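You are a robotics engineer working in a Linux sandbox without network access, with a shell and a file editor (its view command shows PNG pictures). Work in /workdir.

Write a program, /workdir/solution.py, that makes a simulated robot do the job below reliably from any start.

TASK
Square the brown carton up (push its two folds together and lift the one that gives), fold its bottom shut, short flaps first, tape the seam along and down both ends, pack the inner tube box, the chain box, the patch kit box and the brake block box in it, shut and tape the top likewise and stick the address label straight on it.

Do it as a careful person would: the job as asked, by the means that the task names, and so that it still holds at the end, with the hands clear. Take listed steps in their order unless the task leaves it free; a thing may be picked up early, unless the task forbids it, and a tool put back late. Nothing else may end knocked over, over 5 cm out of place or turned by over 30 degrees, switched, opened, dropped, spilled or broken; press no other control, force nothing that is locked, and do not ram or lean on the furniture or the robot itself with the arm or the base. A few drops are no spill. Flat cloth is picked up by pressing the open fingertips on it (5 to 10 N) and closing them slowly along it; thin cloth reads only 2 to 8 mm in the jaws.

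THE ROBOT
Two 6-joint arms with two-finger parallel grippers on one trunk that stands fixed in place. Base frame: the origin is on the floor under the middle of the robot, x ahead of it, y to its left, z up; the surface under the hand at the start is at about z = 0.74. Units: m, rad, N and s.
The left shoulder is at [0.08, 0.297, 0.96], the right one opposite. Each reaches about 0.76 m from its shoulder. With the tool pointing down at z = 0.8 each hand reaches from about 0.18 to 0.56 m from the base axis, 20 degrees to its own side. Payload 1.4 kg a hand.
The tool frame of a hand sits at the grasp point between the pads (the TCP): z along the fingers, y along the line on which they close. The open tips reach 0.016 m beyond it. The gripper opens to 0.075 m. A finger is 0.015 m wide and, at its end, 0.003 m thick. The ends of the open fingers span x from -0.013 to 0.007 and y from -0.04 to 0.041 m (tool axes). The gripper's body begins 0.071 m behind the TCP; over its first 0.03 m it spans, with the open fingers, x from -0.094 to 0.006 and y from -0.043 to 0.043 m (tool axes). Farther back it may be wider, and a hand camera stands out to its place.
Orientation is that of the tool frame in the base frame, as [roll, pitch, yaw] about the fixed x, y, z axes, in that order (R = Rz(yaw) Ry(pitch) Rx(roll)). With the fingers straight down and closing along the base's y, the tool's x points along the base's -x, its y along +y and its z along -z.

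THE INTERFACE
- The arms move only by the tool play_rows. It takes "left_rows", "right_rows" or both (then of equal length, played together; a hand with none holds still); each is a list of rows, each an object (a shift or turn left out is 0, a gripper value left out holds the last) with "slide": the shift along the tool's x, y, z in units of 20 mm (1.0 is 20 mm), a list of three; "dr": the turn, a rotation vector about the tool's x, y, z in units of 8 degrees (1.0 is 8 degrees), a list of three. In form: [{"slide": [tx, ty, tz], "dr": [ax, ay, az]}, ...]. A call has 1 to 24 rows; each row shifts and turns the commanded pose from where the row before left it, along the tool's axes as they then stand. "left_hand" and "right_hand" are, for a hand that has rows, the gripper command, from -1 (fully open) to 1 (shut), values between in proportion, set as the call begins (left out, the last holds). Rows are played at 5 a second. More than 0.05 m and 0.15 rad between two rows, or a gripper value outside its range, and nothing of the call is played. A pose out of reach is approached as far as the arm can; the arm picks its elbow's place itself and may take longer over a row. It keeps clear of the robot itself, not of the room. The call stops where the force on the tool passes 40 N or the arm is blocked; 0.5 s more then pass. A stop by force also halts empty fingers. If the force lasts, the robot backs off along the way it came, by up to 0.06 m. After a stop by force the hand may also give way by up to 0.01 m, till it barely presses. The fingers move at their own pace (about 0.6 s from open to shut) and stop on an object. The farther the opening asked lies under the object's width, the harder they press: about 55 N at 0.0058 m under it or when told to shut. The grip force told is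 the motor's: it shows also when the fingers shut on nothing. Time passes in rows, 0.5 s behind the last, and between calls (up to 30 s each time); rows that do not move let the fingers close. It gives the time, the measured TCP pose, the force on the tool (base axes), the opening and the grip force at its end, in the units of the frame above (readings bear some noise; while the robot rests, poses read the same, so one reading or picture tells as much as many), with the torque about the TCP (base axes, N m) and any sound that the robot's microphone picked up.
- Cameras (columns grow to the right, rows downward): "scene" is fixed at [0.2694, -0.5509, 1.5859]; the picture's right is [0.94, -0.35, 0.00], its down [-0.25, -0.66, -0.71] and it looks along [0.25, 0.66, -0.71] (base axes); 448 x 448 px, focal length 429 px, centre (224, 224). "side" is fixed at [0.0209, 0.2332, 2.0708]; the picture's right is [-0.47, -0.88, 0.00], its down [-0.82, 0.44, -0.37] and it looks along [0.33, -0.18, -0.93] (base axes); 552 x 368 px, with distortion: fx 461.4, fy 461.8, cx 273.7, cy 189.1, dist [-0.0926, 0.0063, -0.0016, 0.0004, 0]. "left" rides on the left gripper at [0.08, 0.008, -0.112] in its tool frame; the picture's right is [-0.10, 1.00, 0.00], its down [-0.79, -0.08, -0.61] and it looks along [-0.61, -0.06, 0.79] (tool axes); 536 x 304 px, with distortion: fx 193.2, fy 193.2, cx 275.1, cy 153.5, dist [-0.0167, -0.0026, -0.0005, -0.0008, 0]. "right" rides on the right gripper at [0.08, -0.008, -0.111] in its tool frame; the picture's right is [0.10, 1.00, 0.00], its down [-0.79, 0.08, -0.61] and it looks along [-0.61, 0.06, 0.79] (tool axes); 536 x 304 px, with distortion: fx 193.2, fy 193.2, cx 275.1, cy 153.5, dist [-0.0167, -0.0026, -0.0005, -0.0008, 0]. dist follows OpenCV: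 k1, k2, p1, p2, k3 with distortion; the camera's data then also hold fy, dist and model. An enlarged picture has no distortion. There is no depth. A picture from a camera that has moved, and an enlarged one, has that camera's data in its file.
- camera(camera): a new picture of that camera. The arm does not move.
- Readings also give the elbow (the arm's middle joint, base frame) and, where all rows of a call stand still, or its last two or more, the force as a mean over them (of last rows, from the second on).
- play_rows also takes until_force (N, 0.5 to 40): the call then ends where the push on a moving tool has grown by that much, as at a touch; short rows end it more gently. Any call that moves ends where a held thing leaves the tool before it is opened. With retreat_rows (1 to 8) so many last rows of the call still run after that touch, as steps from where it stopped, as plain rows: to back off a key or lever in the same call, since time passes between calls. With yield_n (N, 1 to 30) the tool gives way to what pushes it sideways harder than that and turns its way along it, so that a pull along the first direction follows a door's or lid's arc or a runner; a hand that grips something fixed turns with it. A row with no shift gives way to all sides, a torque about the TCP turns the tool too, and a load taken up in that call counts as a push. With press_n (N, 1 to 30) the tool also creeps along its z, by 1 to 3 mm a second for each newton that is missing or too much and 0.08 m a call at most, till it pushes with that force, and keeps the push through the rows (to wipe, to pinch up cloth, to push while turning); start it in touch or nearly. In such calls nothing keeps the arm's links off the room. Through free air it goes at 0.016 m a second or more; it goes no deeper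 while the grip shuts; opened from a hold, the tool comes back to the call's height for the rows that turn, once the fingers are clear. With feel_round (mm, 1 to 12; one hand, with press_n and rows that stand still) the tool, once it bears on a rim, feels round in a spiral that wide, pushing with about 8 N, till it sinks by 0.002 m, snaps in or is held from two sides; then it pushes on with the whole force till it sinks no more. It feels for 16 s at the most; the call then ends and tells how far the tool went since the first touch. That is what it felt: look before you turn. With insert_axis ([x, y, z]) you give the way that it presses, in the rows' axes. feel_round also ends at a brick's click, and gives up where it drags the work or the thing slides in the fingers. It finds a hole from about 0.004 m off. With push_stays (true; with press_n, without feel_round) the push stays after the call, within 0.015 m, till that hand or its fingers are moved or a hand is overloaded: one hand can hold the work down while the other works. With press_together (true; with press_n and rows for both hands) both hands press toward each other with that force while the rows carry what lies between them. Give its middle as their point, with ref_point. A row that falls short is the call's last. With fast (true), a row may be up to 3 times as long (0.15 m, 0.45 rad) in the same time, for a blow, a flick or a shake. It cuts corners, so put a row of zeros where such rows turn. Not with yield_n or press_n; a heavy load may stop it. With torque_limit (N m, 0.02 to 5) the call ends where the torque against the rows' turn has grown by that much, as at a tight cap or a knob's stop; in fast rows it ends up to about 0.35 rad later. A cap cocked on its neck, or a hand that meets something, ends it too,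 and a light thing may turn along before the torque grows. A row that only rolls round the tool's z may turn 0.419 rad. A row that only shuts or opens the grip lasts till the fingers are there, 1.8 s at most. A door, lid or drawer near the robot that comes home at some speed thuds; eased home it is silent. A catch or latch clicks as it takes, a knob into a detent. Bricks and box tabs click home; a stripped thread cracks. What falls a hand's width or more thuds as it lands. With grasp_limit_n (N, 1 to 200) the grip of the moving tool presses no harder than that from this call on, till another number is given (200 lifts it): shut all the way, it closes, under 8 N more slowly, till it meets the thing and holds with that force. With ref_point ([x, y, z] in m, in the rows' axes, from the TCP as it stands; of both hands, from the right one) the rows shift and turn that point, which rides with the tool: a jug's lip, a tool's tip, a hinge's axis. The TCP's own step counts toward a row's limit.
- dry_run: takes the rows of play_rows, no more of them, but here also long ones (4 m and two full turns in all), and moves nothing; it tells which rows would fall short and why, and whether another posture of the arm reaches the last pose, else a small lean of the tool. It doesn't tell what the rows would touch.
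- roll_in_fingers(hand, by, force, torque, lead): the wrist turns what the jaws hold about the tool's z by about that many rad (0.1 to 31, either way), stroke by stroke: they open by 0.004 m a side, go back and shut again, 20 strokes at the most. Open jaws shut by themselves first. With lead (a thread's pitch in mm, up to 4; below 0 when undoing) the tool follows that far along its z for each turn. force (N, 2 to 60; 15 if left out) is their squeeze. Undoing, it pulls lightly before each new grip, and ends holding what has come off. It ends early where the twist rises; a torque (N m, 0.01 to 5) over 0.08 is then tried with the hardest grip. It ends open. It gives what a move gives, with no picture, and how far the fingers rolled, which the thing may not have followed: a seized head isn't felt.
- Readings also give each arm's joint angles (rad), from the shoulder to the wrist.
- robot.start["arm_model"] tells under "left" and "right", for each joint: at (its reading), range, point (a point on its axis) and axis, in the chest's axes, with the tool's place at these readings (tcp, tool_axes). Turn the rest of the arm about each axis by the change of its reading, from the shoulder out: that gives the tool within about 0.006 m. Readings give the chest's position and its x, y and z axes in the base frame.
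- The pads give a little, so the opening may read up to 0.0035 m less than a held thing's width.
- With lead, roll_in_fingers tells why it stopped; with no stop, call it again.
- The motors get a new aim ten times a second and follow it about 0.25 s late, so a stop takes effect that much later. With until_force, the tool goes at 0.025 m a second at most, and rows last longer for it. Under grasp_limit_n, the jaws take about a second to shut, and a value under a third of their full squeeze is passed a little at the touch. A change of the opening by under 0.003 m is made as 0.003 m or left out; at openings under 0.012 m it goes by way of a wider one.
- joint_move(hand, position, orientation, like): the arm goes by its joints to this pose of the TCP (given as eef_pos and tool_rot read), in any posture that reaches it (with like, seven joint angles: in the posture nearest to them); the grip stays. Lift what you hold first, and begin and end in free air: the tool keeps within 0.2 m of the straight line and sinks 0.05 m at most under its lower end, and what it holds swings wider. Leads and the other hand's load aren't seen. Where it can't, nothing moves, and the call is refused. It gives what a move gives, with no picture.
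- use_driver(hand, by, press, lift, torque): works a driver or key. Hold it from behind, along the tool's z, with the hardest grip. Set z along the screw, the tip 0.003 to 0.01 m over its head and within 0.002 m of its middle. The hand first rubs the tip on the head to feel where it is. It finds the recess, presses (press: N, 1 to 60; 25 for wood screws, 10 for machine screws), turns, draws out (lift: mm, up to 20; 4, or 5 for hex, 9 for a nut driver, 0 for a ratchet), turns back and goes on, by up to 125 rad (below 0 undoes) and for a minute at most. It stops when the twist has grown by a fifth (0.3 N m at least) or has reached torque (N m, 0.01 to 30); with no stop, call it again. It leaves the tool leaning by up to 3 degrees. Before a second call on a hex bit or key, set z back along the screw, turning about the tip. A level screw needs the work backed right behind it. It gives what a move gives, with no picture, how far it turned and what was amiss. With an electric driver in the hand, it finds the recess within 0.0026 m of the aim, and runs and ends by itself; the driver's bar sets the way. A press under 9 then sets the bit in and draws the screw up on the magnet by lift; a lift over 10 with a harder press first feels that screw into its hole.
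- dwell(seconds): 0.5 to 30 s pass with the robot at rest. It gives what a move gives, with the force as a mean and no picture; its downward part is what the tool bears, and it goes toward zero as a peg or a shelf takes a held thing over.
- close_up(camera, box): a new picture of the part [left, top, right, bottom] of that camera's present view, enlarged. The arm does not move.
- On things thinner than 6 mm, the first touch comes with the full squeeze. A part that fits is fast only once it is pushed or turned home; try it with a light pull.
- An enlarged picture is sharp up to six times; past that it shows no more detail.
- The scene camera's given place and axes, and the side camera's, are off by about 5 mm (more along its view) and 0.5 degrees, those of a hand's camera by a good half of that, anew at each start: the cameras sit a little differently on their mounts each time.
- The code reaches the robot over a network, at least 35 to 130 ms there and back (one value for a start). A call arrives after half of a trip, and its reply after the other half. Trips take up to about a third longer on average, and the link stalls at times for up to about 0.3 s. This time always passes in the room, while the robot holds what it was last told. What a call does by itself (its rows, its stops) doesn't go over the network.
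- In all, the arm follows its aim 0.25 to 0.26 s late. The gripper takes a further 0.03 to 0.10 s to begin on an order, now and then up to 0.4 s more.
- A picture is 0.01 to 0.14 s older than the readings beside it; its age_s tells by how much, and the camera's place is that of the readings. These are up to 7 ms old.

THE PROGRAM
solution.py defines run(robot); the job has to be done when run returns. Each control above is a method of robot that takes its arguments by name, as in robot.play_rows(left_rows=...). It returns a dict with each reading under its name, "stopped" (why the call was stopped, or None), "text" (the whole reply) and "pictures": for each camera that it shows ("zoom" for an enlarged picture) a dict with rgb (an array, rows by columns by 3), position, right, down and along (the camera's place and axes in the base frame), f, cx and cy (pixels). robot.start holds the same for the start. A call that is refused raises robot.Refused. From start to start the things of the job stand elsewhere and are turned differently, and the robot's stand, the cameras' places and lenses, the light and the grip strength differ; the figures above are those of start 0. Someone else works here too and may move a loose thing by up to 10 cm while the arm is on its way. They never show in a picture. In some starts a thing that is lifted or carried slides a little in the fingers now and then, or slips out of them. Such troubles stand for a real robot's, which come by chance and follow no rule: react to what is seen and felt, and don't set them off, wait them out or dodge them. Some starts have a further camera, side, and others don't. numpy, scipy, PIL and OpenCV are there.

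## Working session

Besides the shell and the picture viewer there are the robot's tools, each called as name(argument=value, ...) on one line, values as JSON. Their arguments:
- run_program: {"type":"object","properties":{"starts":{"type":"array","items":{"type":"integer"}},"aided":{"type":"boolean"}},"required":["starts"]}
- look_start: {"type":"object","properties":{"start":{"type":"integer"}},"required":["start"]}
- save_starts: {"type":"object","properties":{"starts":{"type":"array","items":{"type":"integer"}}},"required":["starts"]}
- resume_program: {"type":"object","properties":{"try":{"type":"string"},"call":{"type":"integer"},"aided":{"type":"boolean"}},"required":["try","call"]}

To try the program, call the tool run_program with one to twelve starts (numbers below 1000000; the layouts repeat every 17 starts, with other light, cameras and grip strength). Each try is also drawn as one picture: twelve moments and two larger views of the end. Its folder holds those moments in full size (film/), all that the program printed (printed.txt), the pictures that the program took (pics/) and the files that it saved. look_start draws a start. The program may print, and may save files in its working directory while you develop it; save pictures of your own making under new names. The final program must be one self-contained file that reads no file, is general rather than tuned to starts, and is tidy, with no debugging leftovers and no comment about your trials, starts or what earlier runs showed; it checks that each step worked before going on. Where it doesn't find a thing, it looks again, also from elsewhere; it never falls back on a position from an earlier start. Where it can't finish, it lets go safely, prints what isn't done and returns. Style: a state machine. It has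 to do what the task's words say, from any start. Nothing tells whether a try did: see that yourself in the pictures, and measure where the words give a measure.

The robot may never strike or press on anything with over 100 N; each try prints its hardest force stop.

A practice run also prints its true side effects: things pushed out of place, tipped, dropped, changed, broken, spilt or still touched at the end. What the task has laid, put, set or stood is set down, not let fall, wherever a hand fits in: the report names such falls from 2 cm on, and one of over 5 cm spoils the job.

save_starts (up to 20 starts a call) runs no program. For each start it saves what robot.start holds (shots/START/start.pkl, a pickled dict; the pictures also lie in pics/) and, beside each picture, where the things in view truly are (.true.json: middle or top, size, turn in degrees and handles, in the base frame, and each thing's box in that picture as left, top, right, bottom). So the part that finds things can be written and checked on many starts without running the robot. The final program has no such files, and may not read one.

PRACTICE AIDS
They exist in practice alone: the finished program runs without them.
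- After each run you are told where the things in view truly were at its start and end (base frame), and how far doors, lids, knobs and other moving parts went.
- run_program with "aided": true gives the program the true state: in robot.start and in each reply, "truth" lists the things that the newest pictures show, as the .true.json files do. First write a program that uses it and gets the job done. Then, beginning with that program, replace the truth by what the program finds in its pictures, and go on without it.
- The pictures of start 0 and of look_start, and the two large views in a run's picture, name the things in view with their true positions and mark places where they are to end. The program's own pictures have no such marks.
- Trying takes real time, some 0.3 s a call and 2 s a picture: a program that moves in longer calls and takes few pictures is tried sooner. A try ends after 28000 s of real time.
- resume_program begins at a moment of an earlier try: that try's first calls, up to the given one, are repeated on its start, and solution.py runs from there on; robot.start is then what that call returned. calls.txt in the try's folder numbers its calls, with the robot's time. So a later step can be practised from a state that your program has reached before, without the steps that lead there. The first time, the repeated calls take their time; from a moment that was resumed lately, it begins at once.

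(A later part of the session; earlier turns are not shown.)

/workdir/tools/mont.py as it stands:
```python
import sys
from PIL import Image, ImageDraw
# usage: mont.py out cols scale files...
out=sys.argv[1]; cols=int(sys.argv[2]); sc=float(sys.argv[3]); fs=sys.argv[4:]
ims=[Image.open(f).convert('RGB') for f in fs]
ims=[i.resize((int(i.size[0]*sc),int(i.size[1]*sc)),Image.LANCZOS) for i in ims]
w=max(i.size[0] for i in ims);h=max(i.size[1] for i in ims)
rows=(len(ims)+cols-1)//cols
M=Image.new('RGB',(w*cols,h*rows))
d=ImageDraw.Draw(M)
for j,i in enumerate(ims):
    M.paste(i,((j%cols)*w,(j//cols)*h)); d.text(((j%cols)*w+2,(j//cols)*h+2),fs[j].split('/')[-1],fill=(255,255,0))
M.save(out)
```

```bash
cd /workdir && cat src/35_holds.py src/40_motion.py src/60_steps.py
```

```text
# ---------------------------------------------------------------- holds and pushes
# Each plan gives the aims of one hand through one piece of work, and their cost.

def jaws_along(closing, leans, side_leans=(0,)):
    """Tool frames that close along a level direction and lean about it, with a cost for tipping sideways."""
    lean, side_lean, flip = grid(leans, side_leans, (-1, 1))
    z = turn(np.cross(UP, closing), side_lean) @ turn(closing, lean) @ -UP
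    return axes_from(z, np.cross(closing, z) * flip[:, None]), 0.1 * np.abs(side_lean)


def flat_frame(carton):
    """On the table under the middle of the wall that the carton lies on, with x toward the left fold."""
    lowest = min((carton.wall(side).centre for side in LONG_SIDES), key=lambda centre: centre[2])
    return Block(vec(*lowest[:2], TABLE), axes_from(UP, carton.along()), ZERO)


def opened(carton, corner):
    """The lying carton at another corner angle, with the wall that it lies on left in place."""
    other = carton.changed(corner=corner)
    return other.changed(other.centre + flat_frame(carton).centre - flat_frame(other).centre).resting()


def tilted(carton, angle):
    """The flat carton lifted at its right fold as a whole."""
    fold = flat_frame(carton).centre + LENGTH / 2 * carton.along()
    tilt = turn(np.cross(UP, carton.along()), angle)
    return carton.changed(fold + tilt @ (carton.centre - fold), tilt @ carton.axes)


def fold_aims(arm, carton, spot, corner, squeeze, slide=0.0, off=(0.0, 0.0)):
    """Fingertips on this hand's fold of the carton as it opens to a corner angle and slides to the right."""
    rise = vec(-np.cos(corner * DEG), 0, np.sin(corner * DEG))
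    left_fold, right_fold = vec(LENGTH / 2, 0, BOARD), vec(-LENGTH / 2, 0, BOARD) + WIDTH * rise
    push = squeeze * unit(left_fold - right_fold)
    if arm.side > 0:
        point, push, lean = left_fold + 0.004 * UP * (corner > 90), -push[0] * AHEAD, 52 if corner > 93 else 35
    else:
        point, lean = right_fold - (corner > 90) * (0.013 * rise + BOARD * np.cross(LEFT, rise)), 35 - min(corner, 90) / 8
    inward = -arm.side * AHEAD
    point = point - slide * AHEAD - off[0] * inward + off[1] * UP + np.asarray(spot)[..., None] * LEFT
    axes = axes_from(inward * np.sin(lean * DEG) - UP * np.cos(lean * DEG), LEFT)
    return placed(Aim(point, axes, touch_aims(point, inward, axes).at * vec(0, 1, 1), push), flat_frame(carton))


def fold_spot(world, arm, carton):
    """Where along its fold a hand has the most room to square the carton up, and the cost of it."""
    spots = np.linspace(-0.03, 0.03, 7)
    stages = [Stage(fold_aims(arm, carton, spots, *moment), world.clutter()) for moment in
              ((2, 0, 0, (0.012, 0)), (2, 20), (90, 3), (108, 2, 0.08))]
    costs = sum(posture_costs(arm, stage, 0)[1] for stage in stages) + 300 * spots ** 2
    return spots[costs.argmin()], costs.min()


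def squeeze_plan(world, arm, poses):
    """Shut fingertips on a short wall, from before the touch through the carton's poses to after it.

    They hold best when they meet the wall at a slant, with the back of one finger toward it.
    """
    carton = poses[0]
    wall = carton.wall(carton.left_side() if arm.side > 0 else 2 - carton.left_side())
    inward = unit(carton.centre - wall.centre) @ carton.axes
    lean, toward, roll = grid((57, 60), np.arange(0, 360, 5), np.arange(0, 360, 5))
    axes = axes_from(inward, UP) @ turn(UP, toward) @ turn(LEFT, lean) @ turn(UP, roll)
    axes = axes[np.abs(axes[:, :, 0] @ inward + 0.05) < 0.2]
    balance = np.average([block.centre for block in carton.blocks()], 0,
                         [block.half.prod() for block in carton.blocks()])
    point = (wall.centre + BOARD / 2 * wall.axes[:, 0] + balance - 2 * carton.centre) @ carton.axes
    moments = [(carton, 0.025, 0), (carton, 0, 0)] + [(pose, 0, 8) for pose in poses]
    moments += [(poses[-1], 0, 0), (poses[-1], 0.025, 0)]
    return choose(arm, [Stage(placed(touch_aims(point - gap * inward, inward, axes, force), pose), world.around())
                        for pose, gap, force in moments], 0, rigid=True)


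def short_flap_plan(world, arm, carton, side, reach, others=None):
    """Shut fingertips that fold a short flap in and past level, keeping to their half of the carton."""
    end, out = carton.upper_end(), unit(carton.wall(side).centre - carton.centre)
    start, stages = carton.flaps[side, end], []
    angles = [start - 20, *(start + (90 - start) * vec(0, 0.11, 0.22, 0.33, 0.5, 0.67, 0.83, 1)), 102, 112, 102]
    for angle in angles:
        bent = carton.changed(flaps={(k, end): max(angle, carton.flaps[k, end]) for k in SHORT_SIDES})
        face = bent.flap(side, end).axes[:, 0]
        point = carton.hinge(side, end) + reach * (UP * np.cos(angle * DEG) - out * np.sin(angle * DEG))
        lean = np.arccos(np.clip(-ATTITUDES[:, :, 2] @ face, -1, 1)) / DEG
        axes = ATTITUDES[(lean < 70) & ((lean > 50) & (np.abs(ATTITUDES[:, :, 0] @ face) < 0.3) | (angle > 25))]
        blocks = world.around() + [bent.wall(k)._replace(margin=0.004) for k in range(4)]
        blocks += [bent.flap(k, end)._replace(margin=-0.01 if k == side or bent.flaps[k, end] > 80 else 0.004)
                   for k in range(4)]
        blocks.append(Block(carton.centre - 0.2 * out, axes_from(UP, out), vec(0.2, 0.25, 0.6), 0.008))
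        stages.append(Stage(touch_aims(point + BOARD / 2 * face, -face, axes, np.clip(angle - start, 0, 20) / 5),
                            blocks, 0.3 * (-axes[:, :, 2] @ face) * (angle < 60)))
    return choose(arm, stages[:-1] + [stages[-1]._replace(others=others)], 0)


def span_plan(world, arm, carton, away):
    """Open jaws that take the left short flap down and then hold both, clear of the long flap `away`."""
    side, end = carton.left_side(), carton.upper_end()
    out, stages = unit(carton.wall(side).centre - carton.centre), []
    axes, _ = jaws_along(out, np.arange(-50, 51, 5))
    for angle in (30, 50, 65, 80, 95):
        point = (carton.hinge(side, end) + 0.0725 * (UP * np.cos(angle * DEG) - out * np.sin(angle * DEG))
                 - 0.039 * out + BOARD / 2 * UP - 0.005 * carton.wall(away).axes[:, 0])
        blocks = world.around() + carton.blocks()[:4]
        blocks += [carton.flap(away, end, max(45 * (angle > 90), carton.flaps[away, end])), carton.flap(4 - away, end)]
        stages.append(Stage(Aim(point, axes, touch_aims(point, -UP, axes).at * vec(1, 0, 1),
                                -UP * np.clip(angle - 60, 0, 30) / 6), blocks))
    return choose(arm, stages, OPEN, rigid=True)


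def pinch_plan(world, arm, carton, side, angles, others=None, leave=0.05):
    """Jaws that come down over a long flap, bend it through some angles and draw off it again."""
    end = carton.upper_end()
    spot, lean, flip = grid(np.linspace(-0.096, 0.096, 7), np.arange(-80, 81, 5), (-1, 1))
    z = turn(AHEAD, lean) @ -UP
    axes, stages = axes_from(z, np.cross(AHEAD, z) * flip[:, None]), []
    for angle, back in [(angles[0], 0.05)] + [(angle, 0) for angle in angles] + [(angles[-1], leave)]:
        bent = carton.changed(flaps={(side, end): angle})
        flap = bent.flap(side, end)
        stages.append(Stage(placed(Aim((0.018 + back) * UP + spot[:, None] * LEFT, axes), flap),
                            world.around() + bent.blocks() + [flap._replace(half=flap.half + back * AHEAD)], 0, others))
    return choose(arm, stages, 0.014, rigid=True)


def seam_plan(world, arm, carton, others):
    """Jaws that bear on both long flaps across the seam and take them down; also their opening at each aim."""
    end, lid = carton.upper_end(), carton.lid()
    start = min(carton.flaps[side, end] for side in LONG_SIDES) - 3
    axes, cost = jaws_along(lid.axes[:, 1], np.arange(-50, 51, 5), (-5, 0, 5))
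    cost = cost + 2 * np.maximum(axes[:, 2, 2] + 0.87, 0)
    moments = [(start, 0.05, 0)] + [(start + (68 - start) * part, 0, 5 * part) for part in (0, 0.35, 0.7, 1)]
    stages, openings = [], []
    for angle, above, force in moments + [(80, 0, 5.5), (90, 0, 6)]:
        flaps = [carton.flap(side, end, max(angle, carton.flaps[side, end] - 3)) for side in LONG_SIDES]
        high, low = sorted((flap.centre + flap.axes @ vec(BOARD / 2, 0, 0.019) for flap in flaps), key=lambda p: -p[2])
        across = (low - high) @ lid.axes[:, 1]
        openings.append(min(OPEN, abs(across)))
        point = high + np.sign(across) * openings[-1] / 2 * lid.axes[:, 1] + 0.07 * lid.axes[:, 0] + above * UP
        push = -force * sum(flap.axes[:, 0] * (angle >= carton.flaps[side, end] - 3) for side, flap in zip(LONG_SIDES, flaps))
        stages.append(Stage(Aim(point, axes, touch_aims(point, -UP, axes).at * vec(1, 0, 1), push * vec(0.5, 0.5, 1)),
                            world.around() + carton.blocks()[:4], cost, others if angle < 70 else None))
    aims, cost = choose(arm, stages, OPEN, rigid=True)
    return (aims, openings), cost


def brace_plan(world, arm, lid, others):
    """Shut fingertips that press the carton to the table beside the seam."""
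    steep = ATTITUDES[ATTITUDES[:, 2, 2] < -0.85]
    index, along, across = grid(np.arange(len(steep)), (-0.06, -0.02, 0.02, 0.06), (-0.042, -0.06))
    point = lid.centre + np.c_[along, across] @ lid.axes[:, :2].T
    cost = 10 * np.abs(across) + 3 * np.abs(along - 0.02) + 2 * (1 + steep[index, 2, 2])
    return choose(arm, [Stage(touch_aims(point + above * UP, -UP, steep[index], force), world.around(), cost, others)
                        for above, force in ((0.03, 0), (0, 0), (0, 13))], 0, rigid=True)


def gun_hold(lean, flipped):
    """A hold on the gun's handle, in the gun's frame; flipped, the hand camera looks over the roll."""
    along = -0.06 if flipped else 0.001 * lean - 0.082
    return Aim(vec(along, HANDLE[1], -0.002), turn(LEFT, -lean) @ DOWN @ turn(UP, 180 * flipped))


def roller_aim(hold, lid, along, height, slope, ahead=0.0, up=0.0):
    """The gun's roller at a place in the seam's plane, with the gun sloping down to it from its handle."""
    axes = axes_from(LEFT, -vec(np.cos(slope * DEG), 0, np.sin(slope * DEG))) @ hold.axes
    return placed(Aim(vec(along, 0, height), axes, (ROLLER - hold.point) @ hold.axes, vec(ahead, 0, up)), lid)


# The roller's way as (along the seam, over the lid, slope of the gun, push along the seam, push upward).
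WALL_RUN = LENGTH / 2 + BOARD + ROLLER_RADIUS
TAPE_BEFORE = (-WALL_RUN - 0.025, -0.06, 85, 0, 0)
TAPE_UP = [(-WALL_RUN, -0.06, 85, 0, 0), (-WALL_RUN, -0.062, 85, 4, 0), (-WALL_RUN, -0.015, 85, 4, 0)]
TAPE_OVER = [(-WALL_RUN, -0.003, 85, 2.5, 0), (-0.122, 0.0085, 85, 2, -1.5), (-0.1135, 0.012, 85, 1, -4),
             (-0.01, 0.012, 85, 1, -4.5)]
TAPE_ALONG = [(0.05, 0.012, 65, 1, -4.5), (0.08, 0.012, 50, 1, -4)]
TAPE_ROUND = [(0.108, 0.012, 46, 0.5, -4), (0.122, 0.0085, 44, 0, -1), (WALL_RUN, -0.008, 42, 0, 0)]
TAPE_DOWN = [(WALL_RUN, -0.01, 42, -4, 0), (WALL_RUN, -0.06, 42, -4, -0.5)]
TAPE_CUT = [(WALL_RUN, -0.06, 42, 0, 0), (WALL_RUN + 0.065, -0.045, 60, 0, 0)]
TAPE_WAY = [TAPE_BEFORE] + TAPE_UP + TAPE_OVER + TAPE_ALONG + TAPE_ROUND + TAPE_DOWN + TAPE_CUT


# ---------------------------------------------------------------- motion

def shifted(aim, shift, force=ZERO):
    return aim._replace(point=aim.point + shift, force=force)


def blend(a, b, part):
    """The aim that lies this part of the way from a to b, with b's tool point going straight."""
    start = a.point + a.axes @ (b.at - a.at)
    return Aim(start + (b.point - start) * part, a.axes @ rotation(rotation_vector(a.axes.T @ b.axes) * part),
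               b.at, a.force + (b.force - a.force) * part)


class Hands:
    """Turns aims in true coordinates into rows for the robot, and keeps track of the replies."""

    def __init__(self, robot):
        self.robot = robot
        self.left, self.right = self.arms = Arm('left'), Arm('right')
        self.reply = None
        self.note(robot.start)
        for arm in self.arms:
            self.restart(arm)

    def other(self, arm):
        return self.right if arm is self.left else self.left

    def note(self, reply):
        self.reply = reply
        for arm in self.arms:
            axes = Rotation.from_euler('xyz', reply[arm.name + '_tool_rot']).as_matrix()
            arm.read = arm.joints(np.array(reply[arm.name + '_eef_pos']), axes)

    def width(self, arm):
        return self.reply[arm.name + '_gripper_width']

    @staticmethod
    def restart(arm):
        """Take the measured pose as the commanded one, as the robot does after a stop."""
        arm.sent = arm.wanted = arm.read
        arm.aim = arm.measured()
        arm.lead, arm.trim = np.zeros(6), np.zeros(6)

    @staticmethod
    def row(arm, aim):
        """The row that takes an arm on to the next aim."""
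        wanted = arm.command_for(aim)
        arm.trim = arm.trim * np.exp(-np.abs(wanted + arm.trim - arm.wanted).max() / 0.5)
        wanted = wanted + arm.trim
        arm.lead = np.clip(arm.lead + 5 * (wanted - arm.wanted), -LEAD, LEAD)
        sent = np.clip(wanted + arm.lead, LOWER + 0.01, UPPER - 0.01)
        old, new = arm.chain(arm.sent), arm.chain(sent)
        arm.aim, arm.wanted, arm.sent = aim, wanted, sent
        return {'slide': ((new.position - old.position) @ old.axes / 0.02).tolist(),
                'dr': (rotation_vector(old.axes.T @ new.axes) / (8 * DEG)).tolist()}

    def move(self, paths, step=0.025, grip=None, rest=0, **options):
        """Take the arms through their aims side by side, at most `step` metres a row."""
        grip = grip or {}
        paths = {arm: path if isinstance(path, list) else [path] for arm, path in paths.items()}
        paths = {**{arm: [arm.aim] for arm in grip}, **paths}
        ways = {arm: [arm.aim] for arm in paths}
        for i in range(max(map(len, paths.values()))):
            goals = {arm: path[min(i, len(path) - 1)] for arm, path in paths.items()}
            count = 1
            for arm, goal in goals.items():
                old = arm.chain(arm.command_for(ways[arm][-1]) if i else arm.sent)
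                new = arm.chain(arm.command_for(goal) + (0 if i else arm.trim + arm.lead))
                angle = norm(rotation_vector(old.axes.T @ new.axes))
                count = max(count, int(np.ceil(max(norm(new.position - old.position) / step,
                                                   angle / min(0.085, 7 * step)))))
            for arm, goal in goals.items():
                ways[arm] += [blend(ways[arm][-1], goal, k / count) for k in range(1, count + 1)]
        ways = {arm: way[1:] + way[-1:] * rest for arm, way in ways.items()}
        for arm, opening in grip.items():
            arm.opening = opening
            options[arm.name + '_hand'] = float(np.clip(1 - 2 * opening / OPEN, -1, 1))
        for first in range(0, max(map(len, ways.values())), 24):
            rows = {arm.name + '_rows': [self.row(arm, aim) for aim in way[first:first + 24]]
                    for arm, way in ways.items()}
            try:
                self.note(self.robot.play_rows(**rows, **options))
                fault = self.reply['stopped'] or ('out of reach' in self.reply['text'] and 'out of reach')
            except self.robot.Refused as refusal:
                fault = refusal
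            if fault:
                for arm in ways:
                    self.restart(arm)
                raise Trouble(f'a move was cut short: {fault}')

    def settle(self, *arms, within=0.0015, tries=3):
        """Trim away what friction has left between the aim and the tool, except along its push."""
        for _ in range(tries):
            unsettled = []
            for arm in arms:
                q = arm.solve(arm.aim)
                levers = arm.levers(q, arm.aim.at)
                error = q - arm.true_joints(arm.read) + SAG * (levers @ arm.aim.force + arm.load_torque(q))
                if arm.aim.force.any():
                    along = levers @ arm.aim.force
                    error -= along / STIFFNESS * (along @ error) / (along @ (along / STIFFNESS))
                if norm(error @ levers) > within or np.abs(error).max() > 10 * within:
                    arm.trim = arm.trim + 0.8 * np.clip(error, -0.04, 0.04)
                    unsettled.append(arm)
            if not unsettled:
                return
            self.move({arm: arm.aim for arm in unsettled})

    def grip(self, arm, opening, force=200):
        """Open or shut the jaws where they are, and give the width that they come to."""
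        self.move({}, grip={arm: opening}, rest=3 if force == 200 else 7, grasp_limit_n=force)
        return self.width(arm)

    def feel_table(self, aims):
        """Set shut fingertips on the table; give, for each hand, by how much its height reads too great."""
        def lowest(aim):
            return (aim.point + (TIP_CORNERS - aim.at) @ aim.axes.T)[:, 2].min() - TABLE

        aims = {arm: shifted(aim, -lowest(aim) * UP) for arm, aim in aims.items()}
        self.move({arm: [shifted(aim, 0.006 * UP), shifted(aim, -0.003 * UP, -3 * UP), shifted(aim, -0.002 * UP, -UP)]
                   for arm, aim in aims.items()}, step=0.008)
        heights = {arm: lowest(arm.measured()) for arm in aims}
        self.move({arm: shifted(aim, (heights[arm] + 0.004) * UP) for arm, aim in aims.items()})
        return heights

    def spheres_of_other(self, arm):
        other = self.other(arm)
        return other.spheres(other.true_joints(other.read))

    def travel(self, arm, goal, blocks, opening=None):
        """Take one arm through free air to an aim."""
        q, path = arm.solve(arm.aim), []
        for stop in find_route(arm, q, arm.solve(goal), blocks, self.spheres_of_other(arm)):
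            count = int(np.ceil(np.abs(stop - q).max() / 0.25 + 1e-9))
            path += [arm.aim_of(q + (stop - q) * k / count) for k in range(1, count + 1)]
            q = stop
        self.move({arm: path[:-1] + [goal]}, step=0.04, grip=None if opening is None else {arm: opening})


# ---------------------------------------------------------------- the job

class Job:
    """The state machine. Each state is a method that does one step, checks it, and gives the next state."""

    def __init__(self, robot):
        self.hands = Hands(robot)
        self.left, self.right = self.hands.arms
        self.world = World()
        self.eyes = Eyes(self.hands, self.world)
        self.gun_home = None        # where the gun lay, for as long as it is away from there
        self.taped = set()
        self.packed = {}            # the boxes in the carton, in its frame
        self.labelled = False
        self.tape_heading = None

    # ---- shared moves

    def approach(self, thing, plan, find, opening):
        """Bring hands to the first of their planned aims; give the rest, fitted to a last look at the thing."""
        for _ in range(4):
            paths = plan(thing)
            for arm, path in paths.items():
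                self.hands.travel(arm, path[0], self.world.everything(), opening)
            self.hands.settle(*paths)
            before, thing = thing, find(*paths)
            if apart(before, thing) < 0.012:
                return [[carried(aim, before, thing) for aim in path] for path in paths.values()]
        raise Trouble('the thing does not stay where it was seen')

    def stand_back(self, *arms):
        """Take hands out of the way, to where their cameras have the carton in view."""
        for arm in arms:
            self.eyes.view(arm, self.world.carton.centre, vec(0.3, -0.7 * arm.side, -0.75), 0.36)

    # ---- the gun

    def take_gun(self, plan):
        """Grip the gun by the hold that the plan gives for it, and give that hold."""
        def path(gun):
            aim = placed(plan(gun), gun)
            return {self.right: [shifted(aim, 0.07 * UP), aim]}

        way, = self.approach(self.world.gun, path, self.eyes.find_gun, 0.055)
        self.hands.move({self.right: way}, step=0.015)
        self.hands.settle(self.right)
        if not 0.017 < self.hands.grip(self.right, 0) < 0.027:
            raise Trouble('the jaws missed the handle of the gun')
        hold = carried(self.right.measured(), self.world.gun, ORIGIN)
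        self.right.load(hold, GUN_SPHERES, GUN_WEIGHT, ROLL)
        self.world.gun = None
        return hold

    def put_gun(self, hold, goal):
        aim = placed(hold, goal)
        self.hands.move({self.right: [shifted(aim, 0.025 * UP), shifted(aim, 0.008 * UP)]}, step=0.015)
        self.right.unload()
        self.hands.move({self.right: aim}, step=0.006)
        self.hands.grip(self.right, 0.055)
        self.hands.move({self.right: shifted(aim, 0.08 * UP)})
        self.world.gun = goal
        self.eyes.find_gun(self.right)

    def move_gun(self, goal_for):
        """Lift the gun a little and lay it down nearby."""
        def plan(gun):
            holds = [gun_hold(lean, False) for lean in (0, 10, 20, 30)]
            stages = [[Stage(placed(hold, pose), [TABLE_TOP] + self.world.fixtures()) for pose in (gun, goal_for(gun))]
                      for hold in holds]
            self.gun_home = self.gun_home if self.taped else gun
            return best_of([(hold, choose(self.right, run, 0.055, rigid=True)[1]) for hold, run in zip(holds, stages)],
                           'move the gun')

        hold = self.take_gun(plan)
        self.hands.move({self.right: shifted(self.right.aim, 0.025 * UP)}, step=0.012)
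        self.put_gun(hold, goal_for(self.gun_home))

    def lay_gun_ready(self):
        """Lay the gun clear of the carton and across the arm, so that it can be gripped the other way round."""
        def aside(gun):
            handle = gun.centre + gun.axes @ HANDLE
            handle[1] = min(handle[1], self.world.carton.corners()[:, 1].min() - 0.23)
            out = (handle - self.right.base) * vec(1, 1, 0)
            handle = handle - out + unit(out) * np.clip(norm(out), 0.36, 0.52)
            axes = turn(UP, bearing(out) + 82)
            return gun._replace(centre=handle - axes @ HANDLE, axes=axes)

        self.move_gun(aside)
        return self.square_up

    # ---- squaring up

    def slide_flat(self):
        """Slide the flat carton, if need be, to where both hands can get at its folds."""
        world, carton = self.world, self.world.carton
        options = []
        for ahead, left, part in zip(*grid(np.arange(-0.09, 0.11, 0.03), (0.02, 0, -0.03, -0.06), (0, 0.5, 1))):
            pose = carton.changed(carton.centre + vec(ahead, left, 0),
                                  turn(UP, part * (90 - bearing(carton.along()))) @ carton.axes)
            frame = flat_frame(pose)
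            tube = pose.changed(frame.centre - 0.08 * frame.axes[:, 0], corner=90).resting()
            if world.has_room_for(pose) and world.has_room_for(tube):
                cost = sum(fold_spot(world, arm, pose)[1] for arm in self.hands.arms)
                options.append((pose, cost + 15 * apart(pose, carton) + 2 * (apart(pose, carton) > 0.003)))
        goal = best_of(options or [(carton, 0)], 'reach the folds')
        if apart(goal, carton) <= 0.003:
            return

        def plan(flat):
            steep, paths = ATTITUDES[ATTITUDES[:, 2, 2] < -0.85], {}
            for arm in self.hands.arms:
                point = flat.centre + 0.13 * arm.side * flat.along() + 0.005 * UP
                moments = [(flat, 0.03, 0), (flat, 0, 0), (flat, 0, 4), (goal, 0, 4), (goal, 0, 0), (goal, 0.05, 0)]
                paths[arm] = best_of([choose(arm, [
                    Stage(carried(touch_aims(point + above * UP, -UP, steep, force), flat, pose), world.clutter())
                    for pose, above, force in moments], 0, rigid=True)], 'slide the carton')
            return paths

        self.hands.move(dict(zip(self.hands.arms, self.approach(carton, plan, self.eyes.find_carton, 0))), step=0.012)
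        self.eyes.find_carton(*self.hands.arms, expected=[goal])

    def square_up(self):
        """Push the folds together, lift the one that gives, and take it on well past square, for it springs back."""
        hands, world, arms = self.hands, self.world, self.hands.arms
        self.slide_flat()
        spots, heights = {}, {}

        def plan(flat):
            for arm in arms:
                spots[arm] = best_of([fold_spot(world, arm, flat)], 'reach the folds')
            return {arm: [fold_aims(arm, flat, spots[arm], flat.corner, 0, 0, (0.012, 0.03))] for arm in arms}

        def on_folds(*moments, using=arms):
            aims = {arm: [fold_aims(arm, carton, spots[arm], *moment) for moment in moments] for arm in using}
            return {arm: [shifted(aim, heights.get(arm, 0) * UP, aim.force) for aim in aims[arm]] for arm in using}

        self.approach(world.carton, plan, self.eyes.find_carton, 0)
        carton = world.carton
        heights.update(hands.feel_table({arm: path[0] for arm, path in on_folds((0, 0, 0, (0.012, 0))).items()}))
        felt, corner = dict(heights), carton.corner
        for left, right in FOLD_SEARCH:
            if corner > 7:
                break
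            heights.update({self.left: felt[self.left] + left, self.right: felt[self.right] + right})
            hands.move(on_folds((corner, 0, 0, (0.006, 0.001)), (corner, 0, 0, (0.002, 0))), step=0.006)
            hands.settle(*arms, within=0.0007, tries=4)
            hands.move(on_folds((corner, 3), (corner, 19)), step=0.006)
            hands.move(on_folds((14, 19)), step=0.004)
            corner = self.eyes.find_carton(*arms, expected=[opened(carton, 14), tilted(carton, 5)]).corner
            if corner <= 7:
                hands.move(on_folds((2, 19), (2, 0), (2, 0, 0, (0.008, 0.001))), step=0.008)
                carton = self.eyes.find_carton(*arms, expected=[carton])
                corner = carton.corner
        if corner <= 7:
            raise Trouble('neither fold gives')
        hands.move(on_folds(*[(angle, max(3, 190 / angle)) for angle in np.linspace(max(corner, 14), 90, 9)]), step=0.008)
        hands.move(on_folds((90, 0), (91, 0), (92, 1), (92, 1, 0.08), (95, 1, 0.08), (108, 2, 0.08)), step=0.01)
        hands.move(on_folds((108, 0, 0.08, (0.02, 0.015)), (108, 0, 0.08, (0.08, 0.07)), using=[self.left]), step=0.015)
        hands.move(on_folds((90, 0, 0.08, (0.15, 0.17)), using=[self.left]))
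        hands.move(on_folds(*[(angle, 0, 0.08) for angle in (120, 130, 141, 130, 120, 110, 100, 91)],
                            (91, 0, 0.08, (0.05, 0)), (91, 0, 0.08, (0.08, 0)), using=[self.right]), step=0.008)
        square = opened(carton, 84)
        if self.eyes.find_carton(*arms, expected=[square.changed(square.centre - 0.07 * carton.along())]).corner < 70:
            raise Trouble('the carton fell flat again')
        return self.stand_on_top

    # ---- turning the carton

    def carry(self, goal, tip=0):
        """Squeeze the carton between the fingertips, tip it about its long axis, and set it down at a goal."""
        hands, world = self.hands, self.world
        poses = []

        def plan(carton):
            swing = wrap(bearing(goal.along()) - bearing(carton.along()))
            poses[:] = [carton] + [
                carton.changed(carton.centre + (goal.centre - carton.centre) * part,
                               turn(UP, swing * part) @ turn(carton.along(), tip * part) @ carton.axes).resting(0.012)
                for part in np.linspace(0, 1, 10 if tip else 4)]
            poses.append(poses[-1].resting(-0.002))
            return {arm: best_of([squeeze_plan(world, arm, poses)], 'turn the carton') for arm in hands.arms}

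        paths = dict(zip(hands.arms, self.approach(world.carton, plan, self.eyes.find_carton, 0)))
        hands.move({arm: path[:3] for arm, path in paths.items()}, step=0.005)
        hands.move({arm: path[3:-3] for arm, path in paths.items()}, step=0.01)
        hands.move({arm: path[-3:] for arm, path in paths.items()}, step=0.006)
        return self.eyes.find_carton(*hands.arms, expected=[poses[-1].resting()])

    def stand_on_top(self):
        """Stand the open tube on its top flaps, at a place where both hands can shut it."""
        carton = self.world.carton
        tip = 90 * np.sign(np.cross(carton.axes[:, 2], -UP) @ carton.along())
        standing = carton.changed(axes=turn(carton.along(), tip) @ carton.axes, corner=88).resting()
        if self.carry(self.place_to_shut(standing), tip).upper_end() != BOTTOM:
            raise Trouble('the carton did not stand up')
        return self.fold_short_flaps

    def place_to_shut(self, carton):
        return carton.changed(vec(0.385, -0.06, carton.centre[2]), turn(UP, 88 - bearing(carton.along())) @ carton.axes)

    def fold_short_flaps(self):
        return None


FOLD_SEARCH = np.array([(0, 0), (0, 1.5), (0, -1.5), (1.5, 0), (1.5, 1.5), (0, 3), (1.5, -1.5), (0, -3)]) / 1000
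```

```bash
cd /workdir; cat exp/dev.py; cat tools/mk.sh tools/res.sh tools/mock.py
```

```text
# ---- dev helpers
import pickle, builtins, traceback, time
np.set_printoptions(precision=3, suppress=True, linewidth=170)
def log(*a):
    with open('log.txt','a') as f: builtins.print(*a,file=f)
class Spy:
    def __init__(s,robot,n=0):
        s.r=robot; s.start=robot.start; s.Refused=robot.Refused; s.n=n; s.truth={}; s.now={}; s.see(robot.start)
    def see(s,r):
        if r.get('truth'): s.now={t['name']:t for t in r['truth']}; s.truth.update(s.now)
    def __getattr__(s,name):
        def f(**k):
            s.n+=1
            try: r=getattr(s.r,name)(**k)
            except s.Refused as e: log('   #%d refused'%s.n,e); raise
            s.see(r)
            known=('time_s','left_','right_','chest','left joints','right joints','stops so far','hardest press','stopped')
            ex=[l for l in r['text'].split('\n') if l and not l.startswith(known) and 'times; it has' not in l and l!='taken']
            if (ex or r['stopped']) and name!='dry_run': log('   #%d'%s.n,r['stopped'],ex)
            return r
        return f
NAMES=('left','back','right','front')
def true_carton(T,C):
    th=C.corner; fl={}
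    for n in('left','right'):
        if 'brown carton %s wall'%n in T: th=T['brown carton %s wall'%n]['now']
    if 'brown carton back wall' in T: th=180-T['brown carton back wall']['now']
    for i,n in enumerate(NAMES):
        for e,en in((TOP,'top'),(BOTTOM,'bottom')):
            t=T.get('brown carton %s %s flap'%(n,en))
            if t: fl[i,e]=t['now']
    mk=lambda x:C.changed(x[:3],rotation(x[3:])@C.axes,th,fl)
    def res(x):
        c=mk(x); o=[]
        for i,n in enumerate(NAMES):
            t=T.get('brown carton'+('' if n=='front' else ' %s wall'%n))
            if t: o+=list(c.wall(i).centre-t['centre'])
            for e,en in((TOP,'top'),(BOTTOM,'bottom')):
                t=T.get('brown carton %s %s flap'%(n,en))
                if t: o+=list(c.hinge(i,e)-t['pivot'])
        return np.r_[o,1e-4*x[3:],1e-4*(x[:3]-C.centre)]
    best=None
    for x0 in(ZERO,vec(0,1.5,0),vec(0,-1.5,0),vec(3,0,0),vec(0,0,3)):
        r=least_squares(res,np.r_[C.centre,x0])
        if best is None or r.cost<best.cost: best=r
        if r.cost<1e-4: break
    return mk(best.x)
def cstr(C): return '%s yaw %.0f/%.0f z %s th %.0f '%(C.centre,bearing(C.axes[:,0]),np.arcsin(C.axes[2,0])/DEG,C.axes[:,2].round(2),C.corner)+' '.join('%s%d=%.0f'%('TB'[e<0],i,a) for (i,e),a in C.flaps.items() if abs(a)>2)
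def astr(H,arm):
    m=arm.measured(arm.aim.at)
    return '%s %s err %s dq %s F %s w %.4f'%(arm.name[0],m.point,np.round((m.point-arm.aim.point)*1e3).astype(int),((arm.sent-arm.read)/DEG).round(1),arm.push(arm.aim.at).round(1),H.width(arm))
MOCK=False
class Unp(pickle.Unpickler):
    def find_class(s,m,n):
        return globals()[n] if n in globals() and not m.startswith(('numpy','scipy','builtins','collections')) else super().find_class(m,n)
def plain(o):
    "strip our classes, so that pickle need not import this module"
    t=type(o)
    if t.__name__ in globals() and globals()[t.__name__] is t and t.__module__==plain.__module__:
        return ('#',t.__name__,plain(tuple(o)) if isinstance(o,tuple) else plain(o.__dict__))
    if t is dict: return {k:plain(v) for k,v in o.items()}
    if t in(list,tuple): return t(plain(v) for v in o)
    return o
def rich(o):
    t=type(o)
    if t is tuple and len(o)==3 and isinstance(o[0],str) and o[0]=='#':
        c=globals()[o[1]]
        if issubclass(c,tuple): return c(*rich(o[2]))
        x=c.__new__(c); x.__dict__.update(rich(o[2]))
        if o[1]=='Hands': x.arms=(x.left,x.right)
        return x
    if t is dict: return {k:rich(v) for k,v in o.items()}
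    if t in(list,tuple): return t(rich(v) for v in o)
    return o
def load_state(f): return rich(pickle.load(open(f,'rb')))
class Dev:
    "experiment context"
    def __init__(s,robot,state):
        d=load_state(state) if state else dict(n=0,truth={},cams=robot.start['pictures'],C=(vec(.4,-.12,.746),np.array([[0,0,1.],[1,0,0],[0,1,0]]),2*DEG)); s.robot=Spy(robot,d['n'])
        if 'H' in d: s.__dict__.update(d); s.H.robot=s.robot; s.robot.truth={**d['truth'],**s.robot.truth}
        else:
            s.H=Hands(s.robot); s.cams=d['cams']; c=d.get('C') or (vec(.4,-.12,.8),np.array([[0,0,1.],[1,0,0],[0,1,0]]),1.5); s.C=Carton(c[0],c[1],c[2]/DEG); s.robot.truth={**d['truth'],**s.robot.truth}
            CAL={'right':(vec(-.6,-.1,-.1,-1.2,2.1,-1.2)*DEG,vec(-.002,-.002,0)),'left':(vec(.6,.1,-.2,2.9,-1.3,-1.4)*DEG,vec(.014,.004,0))}
            for a in s.H.arms:
                a.offset,a.shift=CAL[a.name]; s.H.restart(a); a.sent=a.wanted=a.joints(*d['sent'][a.name]) if 'sent' in d else a.read; a.opening=s.H.width(a)
                if state and 'sent' not in d and not MOCK: s.robot.joint_move(hand=a.name,position=list(robot.start[a.name+'_eef_pos']),orientation=list(robot.start[a.name+'_tool_rot']))
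    def save(s):
        r=s.robot; s.H.robot=None; d={k:v for k,v in s.__dict__.items() if k!='robot'}; d.update(n=r.n,truth=r.truth)
        pickle.dump(plain(d),open('state%d.pkl'%r.n,'wb')); s.H.robot=r; log('saved',r.n)
    def tell(s,tag='',*arms):
        s.C=true_carton(s.robot.now,s.C); log('#%d'%s.robot.n,tag,cstr(s.C))
        for a in arms: log('      ',astr(s.H,a))
        for n,t in s.robot.now.items():
            if not any(k in n for k in('carton','box','label','gun','sheet')): log('    ',{k:v for k,v in t.items() if 'box' not in k})
        return s.C
    def zoom(s,c,X,size):
        if c not in s.cams or c in('left','right'): s.cams[c]=s.robot.camera(camera=c)['pictures'][c]
        p=s.cams[c]; d=X-p['position']; z=d@p['along']; u=vec(p['cx']+p['f']*(d@p['right'])/z,p['cy']+p['f']*(d@p['down'])/z); H,W=p['rgb'].shape[:2]
        half=min(H/2,size/2*p['f']/z); hw=half*W/H; u[0]=np.clip(u[0],hw,W-hw); u[1]=np.clip(u[1],half,H-half)
        return s.robot.close_up(camera=c,box=[int(u[0]-hw),int(u[1]-half),int(u[0]+hw),int(u[1]+half)])['pictures']['zoom']
    def look(s,X=None,size=.45):
        for c in('scene','side'): s.zoom(c,s.C.centre+.04*UP if X is None else X,size)
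    def room(s,gun=True):
        I=np.eye(3); T=s.robot.truth
        B=[Block(vec(.7,0,.64),I,vec(.5,1,.1),.003),Block(vec(-.1,0,.45),I,vec(.235,.42,.45),.015),Block(vec(.4,.57,1),I,vec(1,.1,1),.03),Block(vec(.8,-.12,.9),I,vec(.16,.22,.17),.01)]
        for n,t in T.items():
            if n.endswith(' box') or 'feeder' in n or (gun and 'gun' in n): B.append(Block(vec(*t['centre']),turn(UP,t['yaw']),vec(*t['size'])/2,.005))
        return B
def poke(n,t,roll,pit=0):
    "tool leaning t from the wall plane into horizontal direction n; roll 0: camera toward the wall, 180: outward"
    z=n*np.sin(t*DEG)-UP*np.cos(t*DEG); return turn(n,pit)@axes_from(z,n*np.cos(t*DEG)+UP*np.sin(t*DEG))@turn(UP,roll)
def touch(p,n,A,F=0): return Aim(p,A,TIP_CORNERS[np.argmax(n@A@TIP_CORNERS.T)],F*n)
def inflap(C,side,end,arm):
    f=C.flap(side,end); return np.round((arm.measured(arm.aim.at).point-C.hinge(side,end))@f.axes*1e3).astype(int)
def inwall(C,side,arm):
    f=C.wall(side); m=arm.measured(arm.aim.at); return '%s az %.0f lean %.0f F %.1f'%(np.round((m.point-f.centre)@f.axes*1e3).astype(int),bearing(-f.axes[:,0]@m.axes),np.arccos(-m.axes[:,2]@f.axes[:,0])/DEG,-arm.push()@f.axes[:,0])
#!/bin/bash
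cd /workdir; cat src/*.py exp/dev.py "$@" > solution.py; python3 -m py_compile solution.py
#!/bin/bash
cd /workdir; L=$(tools/last.sh); rm -f view/a.png; echo $L; cat $L/log.txt; tail -5 $L/printed.txt; python3 tools/mont.py view/a.png ${1:-3} ${2:-1} $(ls $L/pics/*.png 2>/dev/null | grep -v /000_) 2>/dev/null
"runs solution.py against an ideal robot without physics: tools/mock.py state.pkl|start"
import sys,os,pickle,time; sys.path.insert(0,'/workdir')
import solution as S
from solution import *
import __main__
arg=sys.argv[1]
if arg.isdigit(): st=pickle.load(open('/workdir/shots/%s/start.pkl'%arg,'rb'))
else:
    d=load_state(os.path.abspath(arg)); st=d['last'] if 'last' in d else d['H'].reply
os.chdir('/tmp'); open('log.txt','w')
class R:
    class Refused(Exception): pass
    def __init__(s):
        s.start=s.last=dict(st); s.rows=0; s.calls=0
        s.pose={h:(np.array(st[h+'_eef_pos']),Rotation.from_euler('xyz',st[h+'_tool_rot']).as_matrix()) for h in('left','right')}
        if not arg.isdigit():
            if 'sent' in d: s.pose=dict(d['sent'])
            else: s.pose={a.name:a.chain(a.sent)[:2] for a in d['H'].arms}
    def play_rows(s,**k):
        r=dict(s.last); r['stopped']=None; r['text']=''; s.calls+=1; s.rows+=max(len(k.get(h+'_rows',[])) for h in s.pose)
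        for h in s.pose:
            p,A=s.pose[h]
            for w in k.get(h+'_rows',[]):
                assert norm(vec(*w['slide']))*.02<=.05 and norm(vec(*w['dr']))*8*DEG<=.15,w
                p=p+A@vec(*w['slide'])*.02; A=A@rotation(vec(*w['dr'])*8*DEG)
            s.pose[h]=p,A; r[h+'_eef_pos']=p; r[h+'_tool_rot']=Rotation.from_matrix(A).as_euler('xyz')
            if h+'_hand' in k: r[h+'_gripper_width']=(1-k[h+'_hand'])/2*.075
        s.last=r; return r
    def dwell(s,**k): return s.last
    camera=dwell
for n in('look','zoom','save'): setattr(Dev,n,lambda *a,**k:None)
S.log=print; S.MOCK=True
r=R(); t=time.time(); run(r); print('mock ok: %d calls %d rows ~%.0f s, cpu %.1f'%(r.calls,r.rows,r.rows*.2+r.calls*.7,time.time()-t))
```

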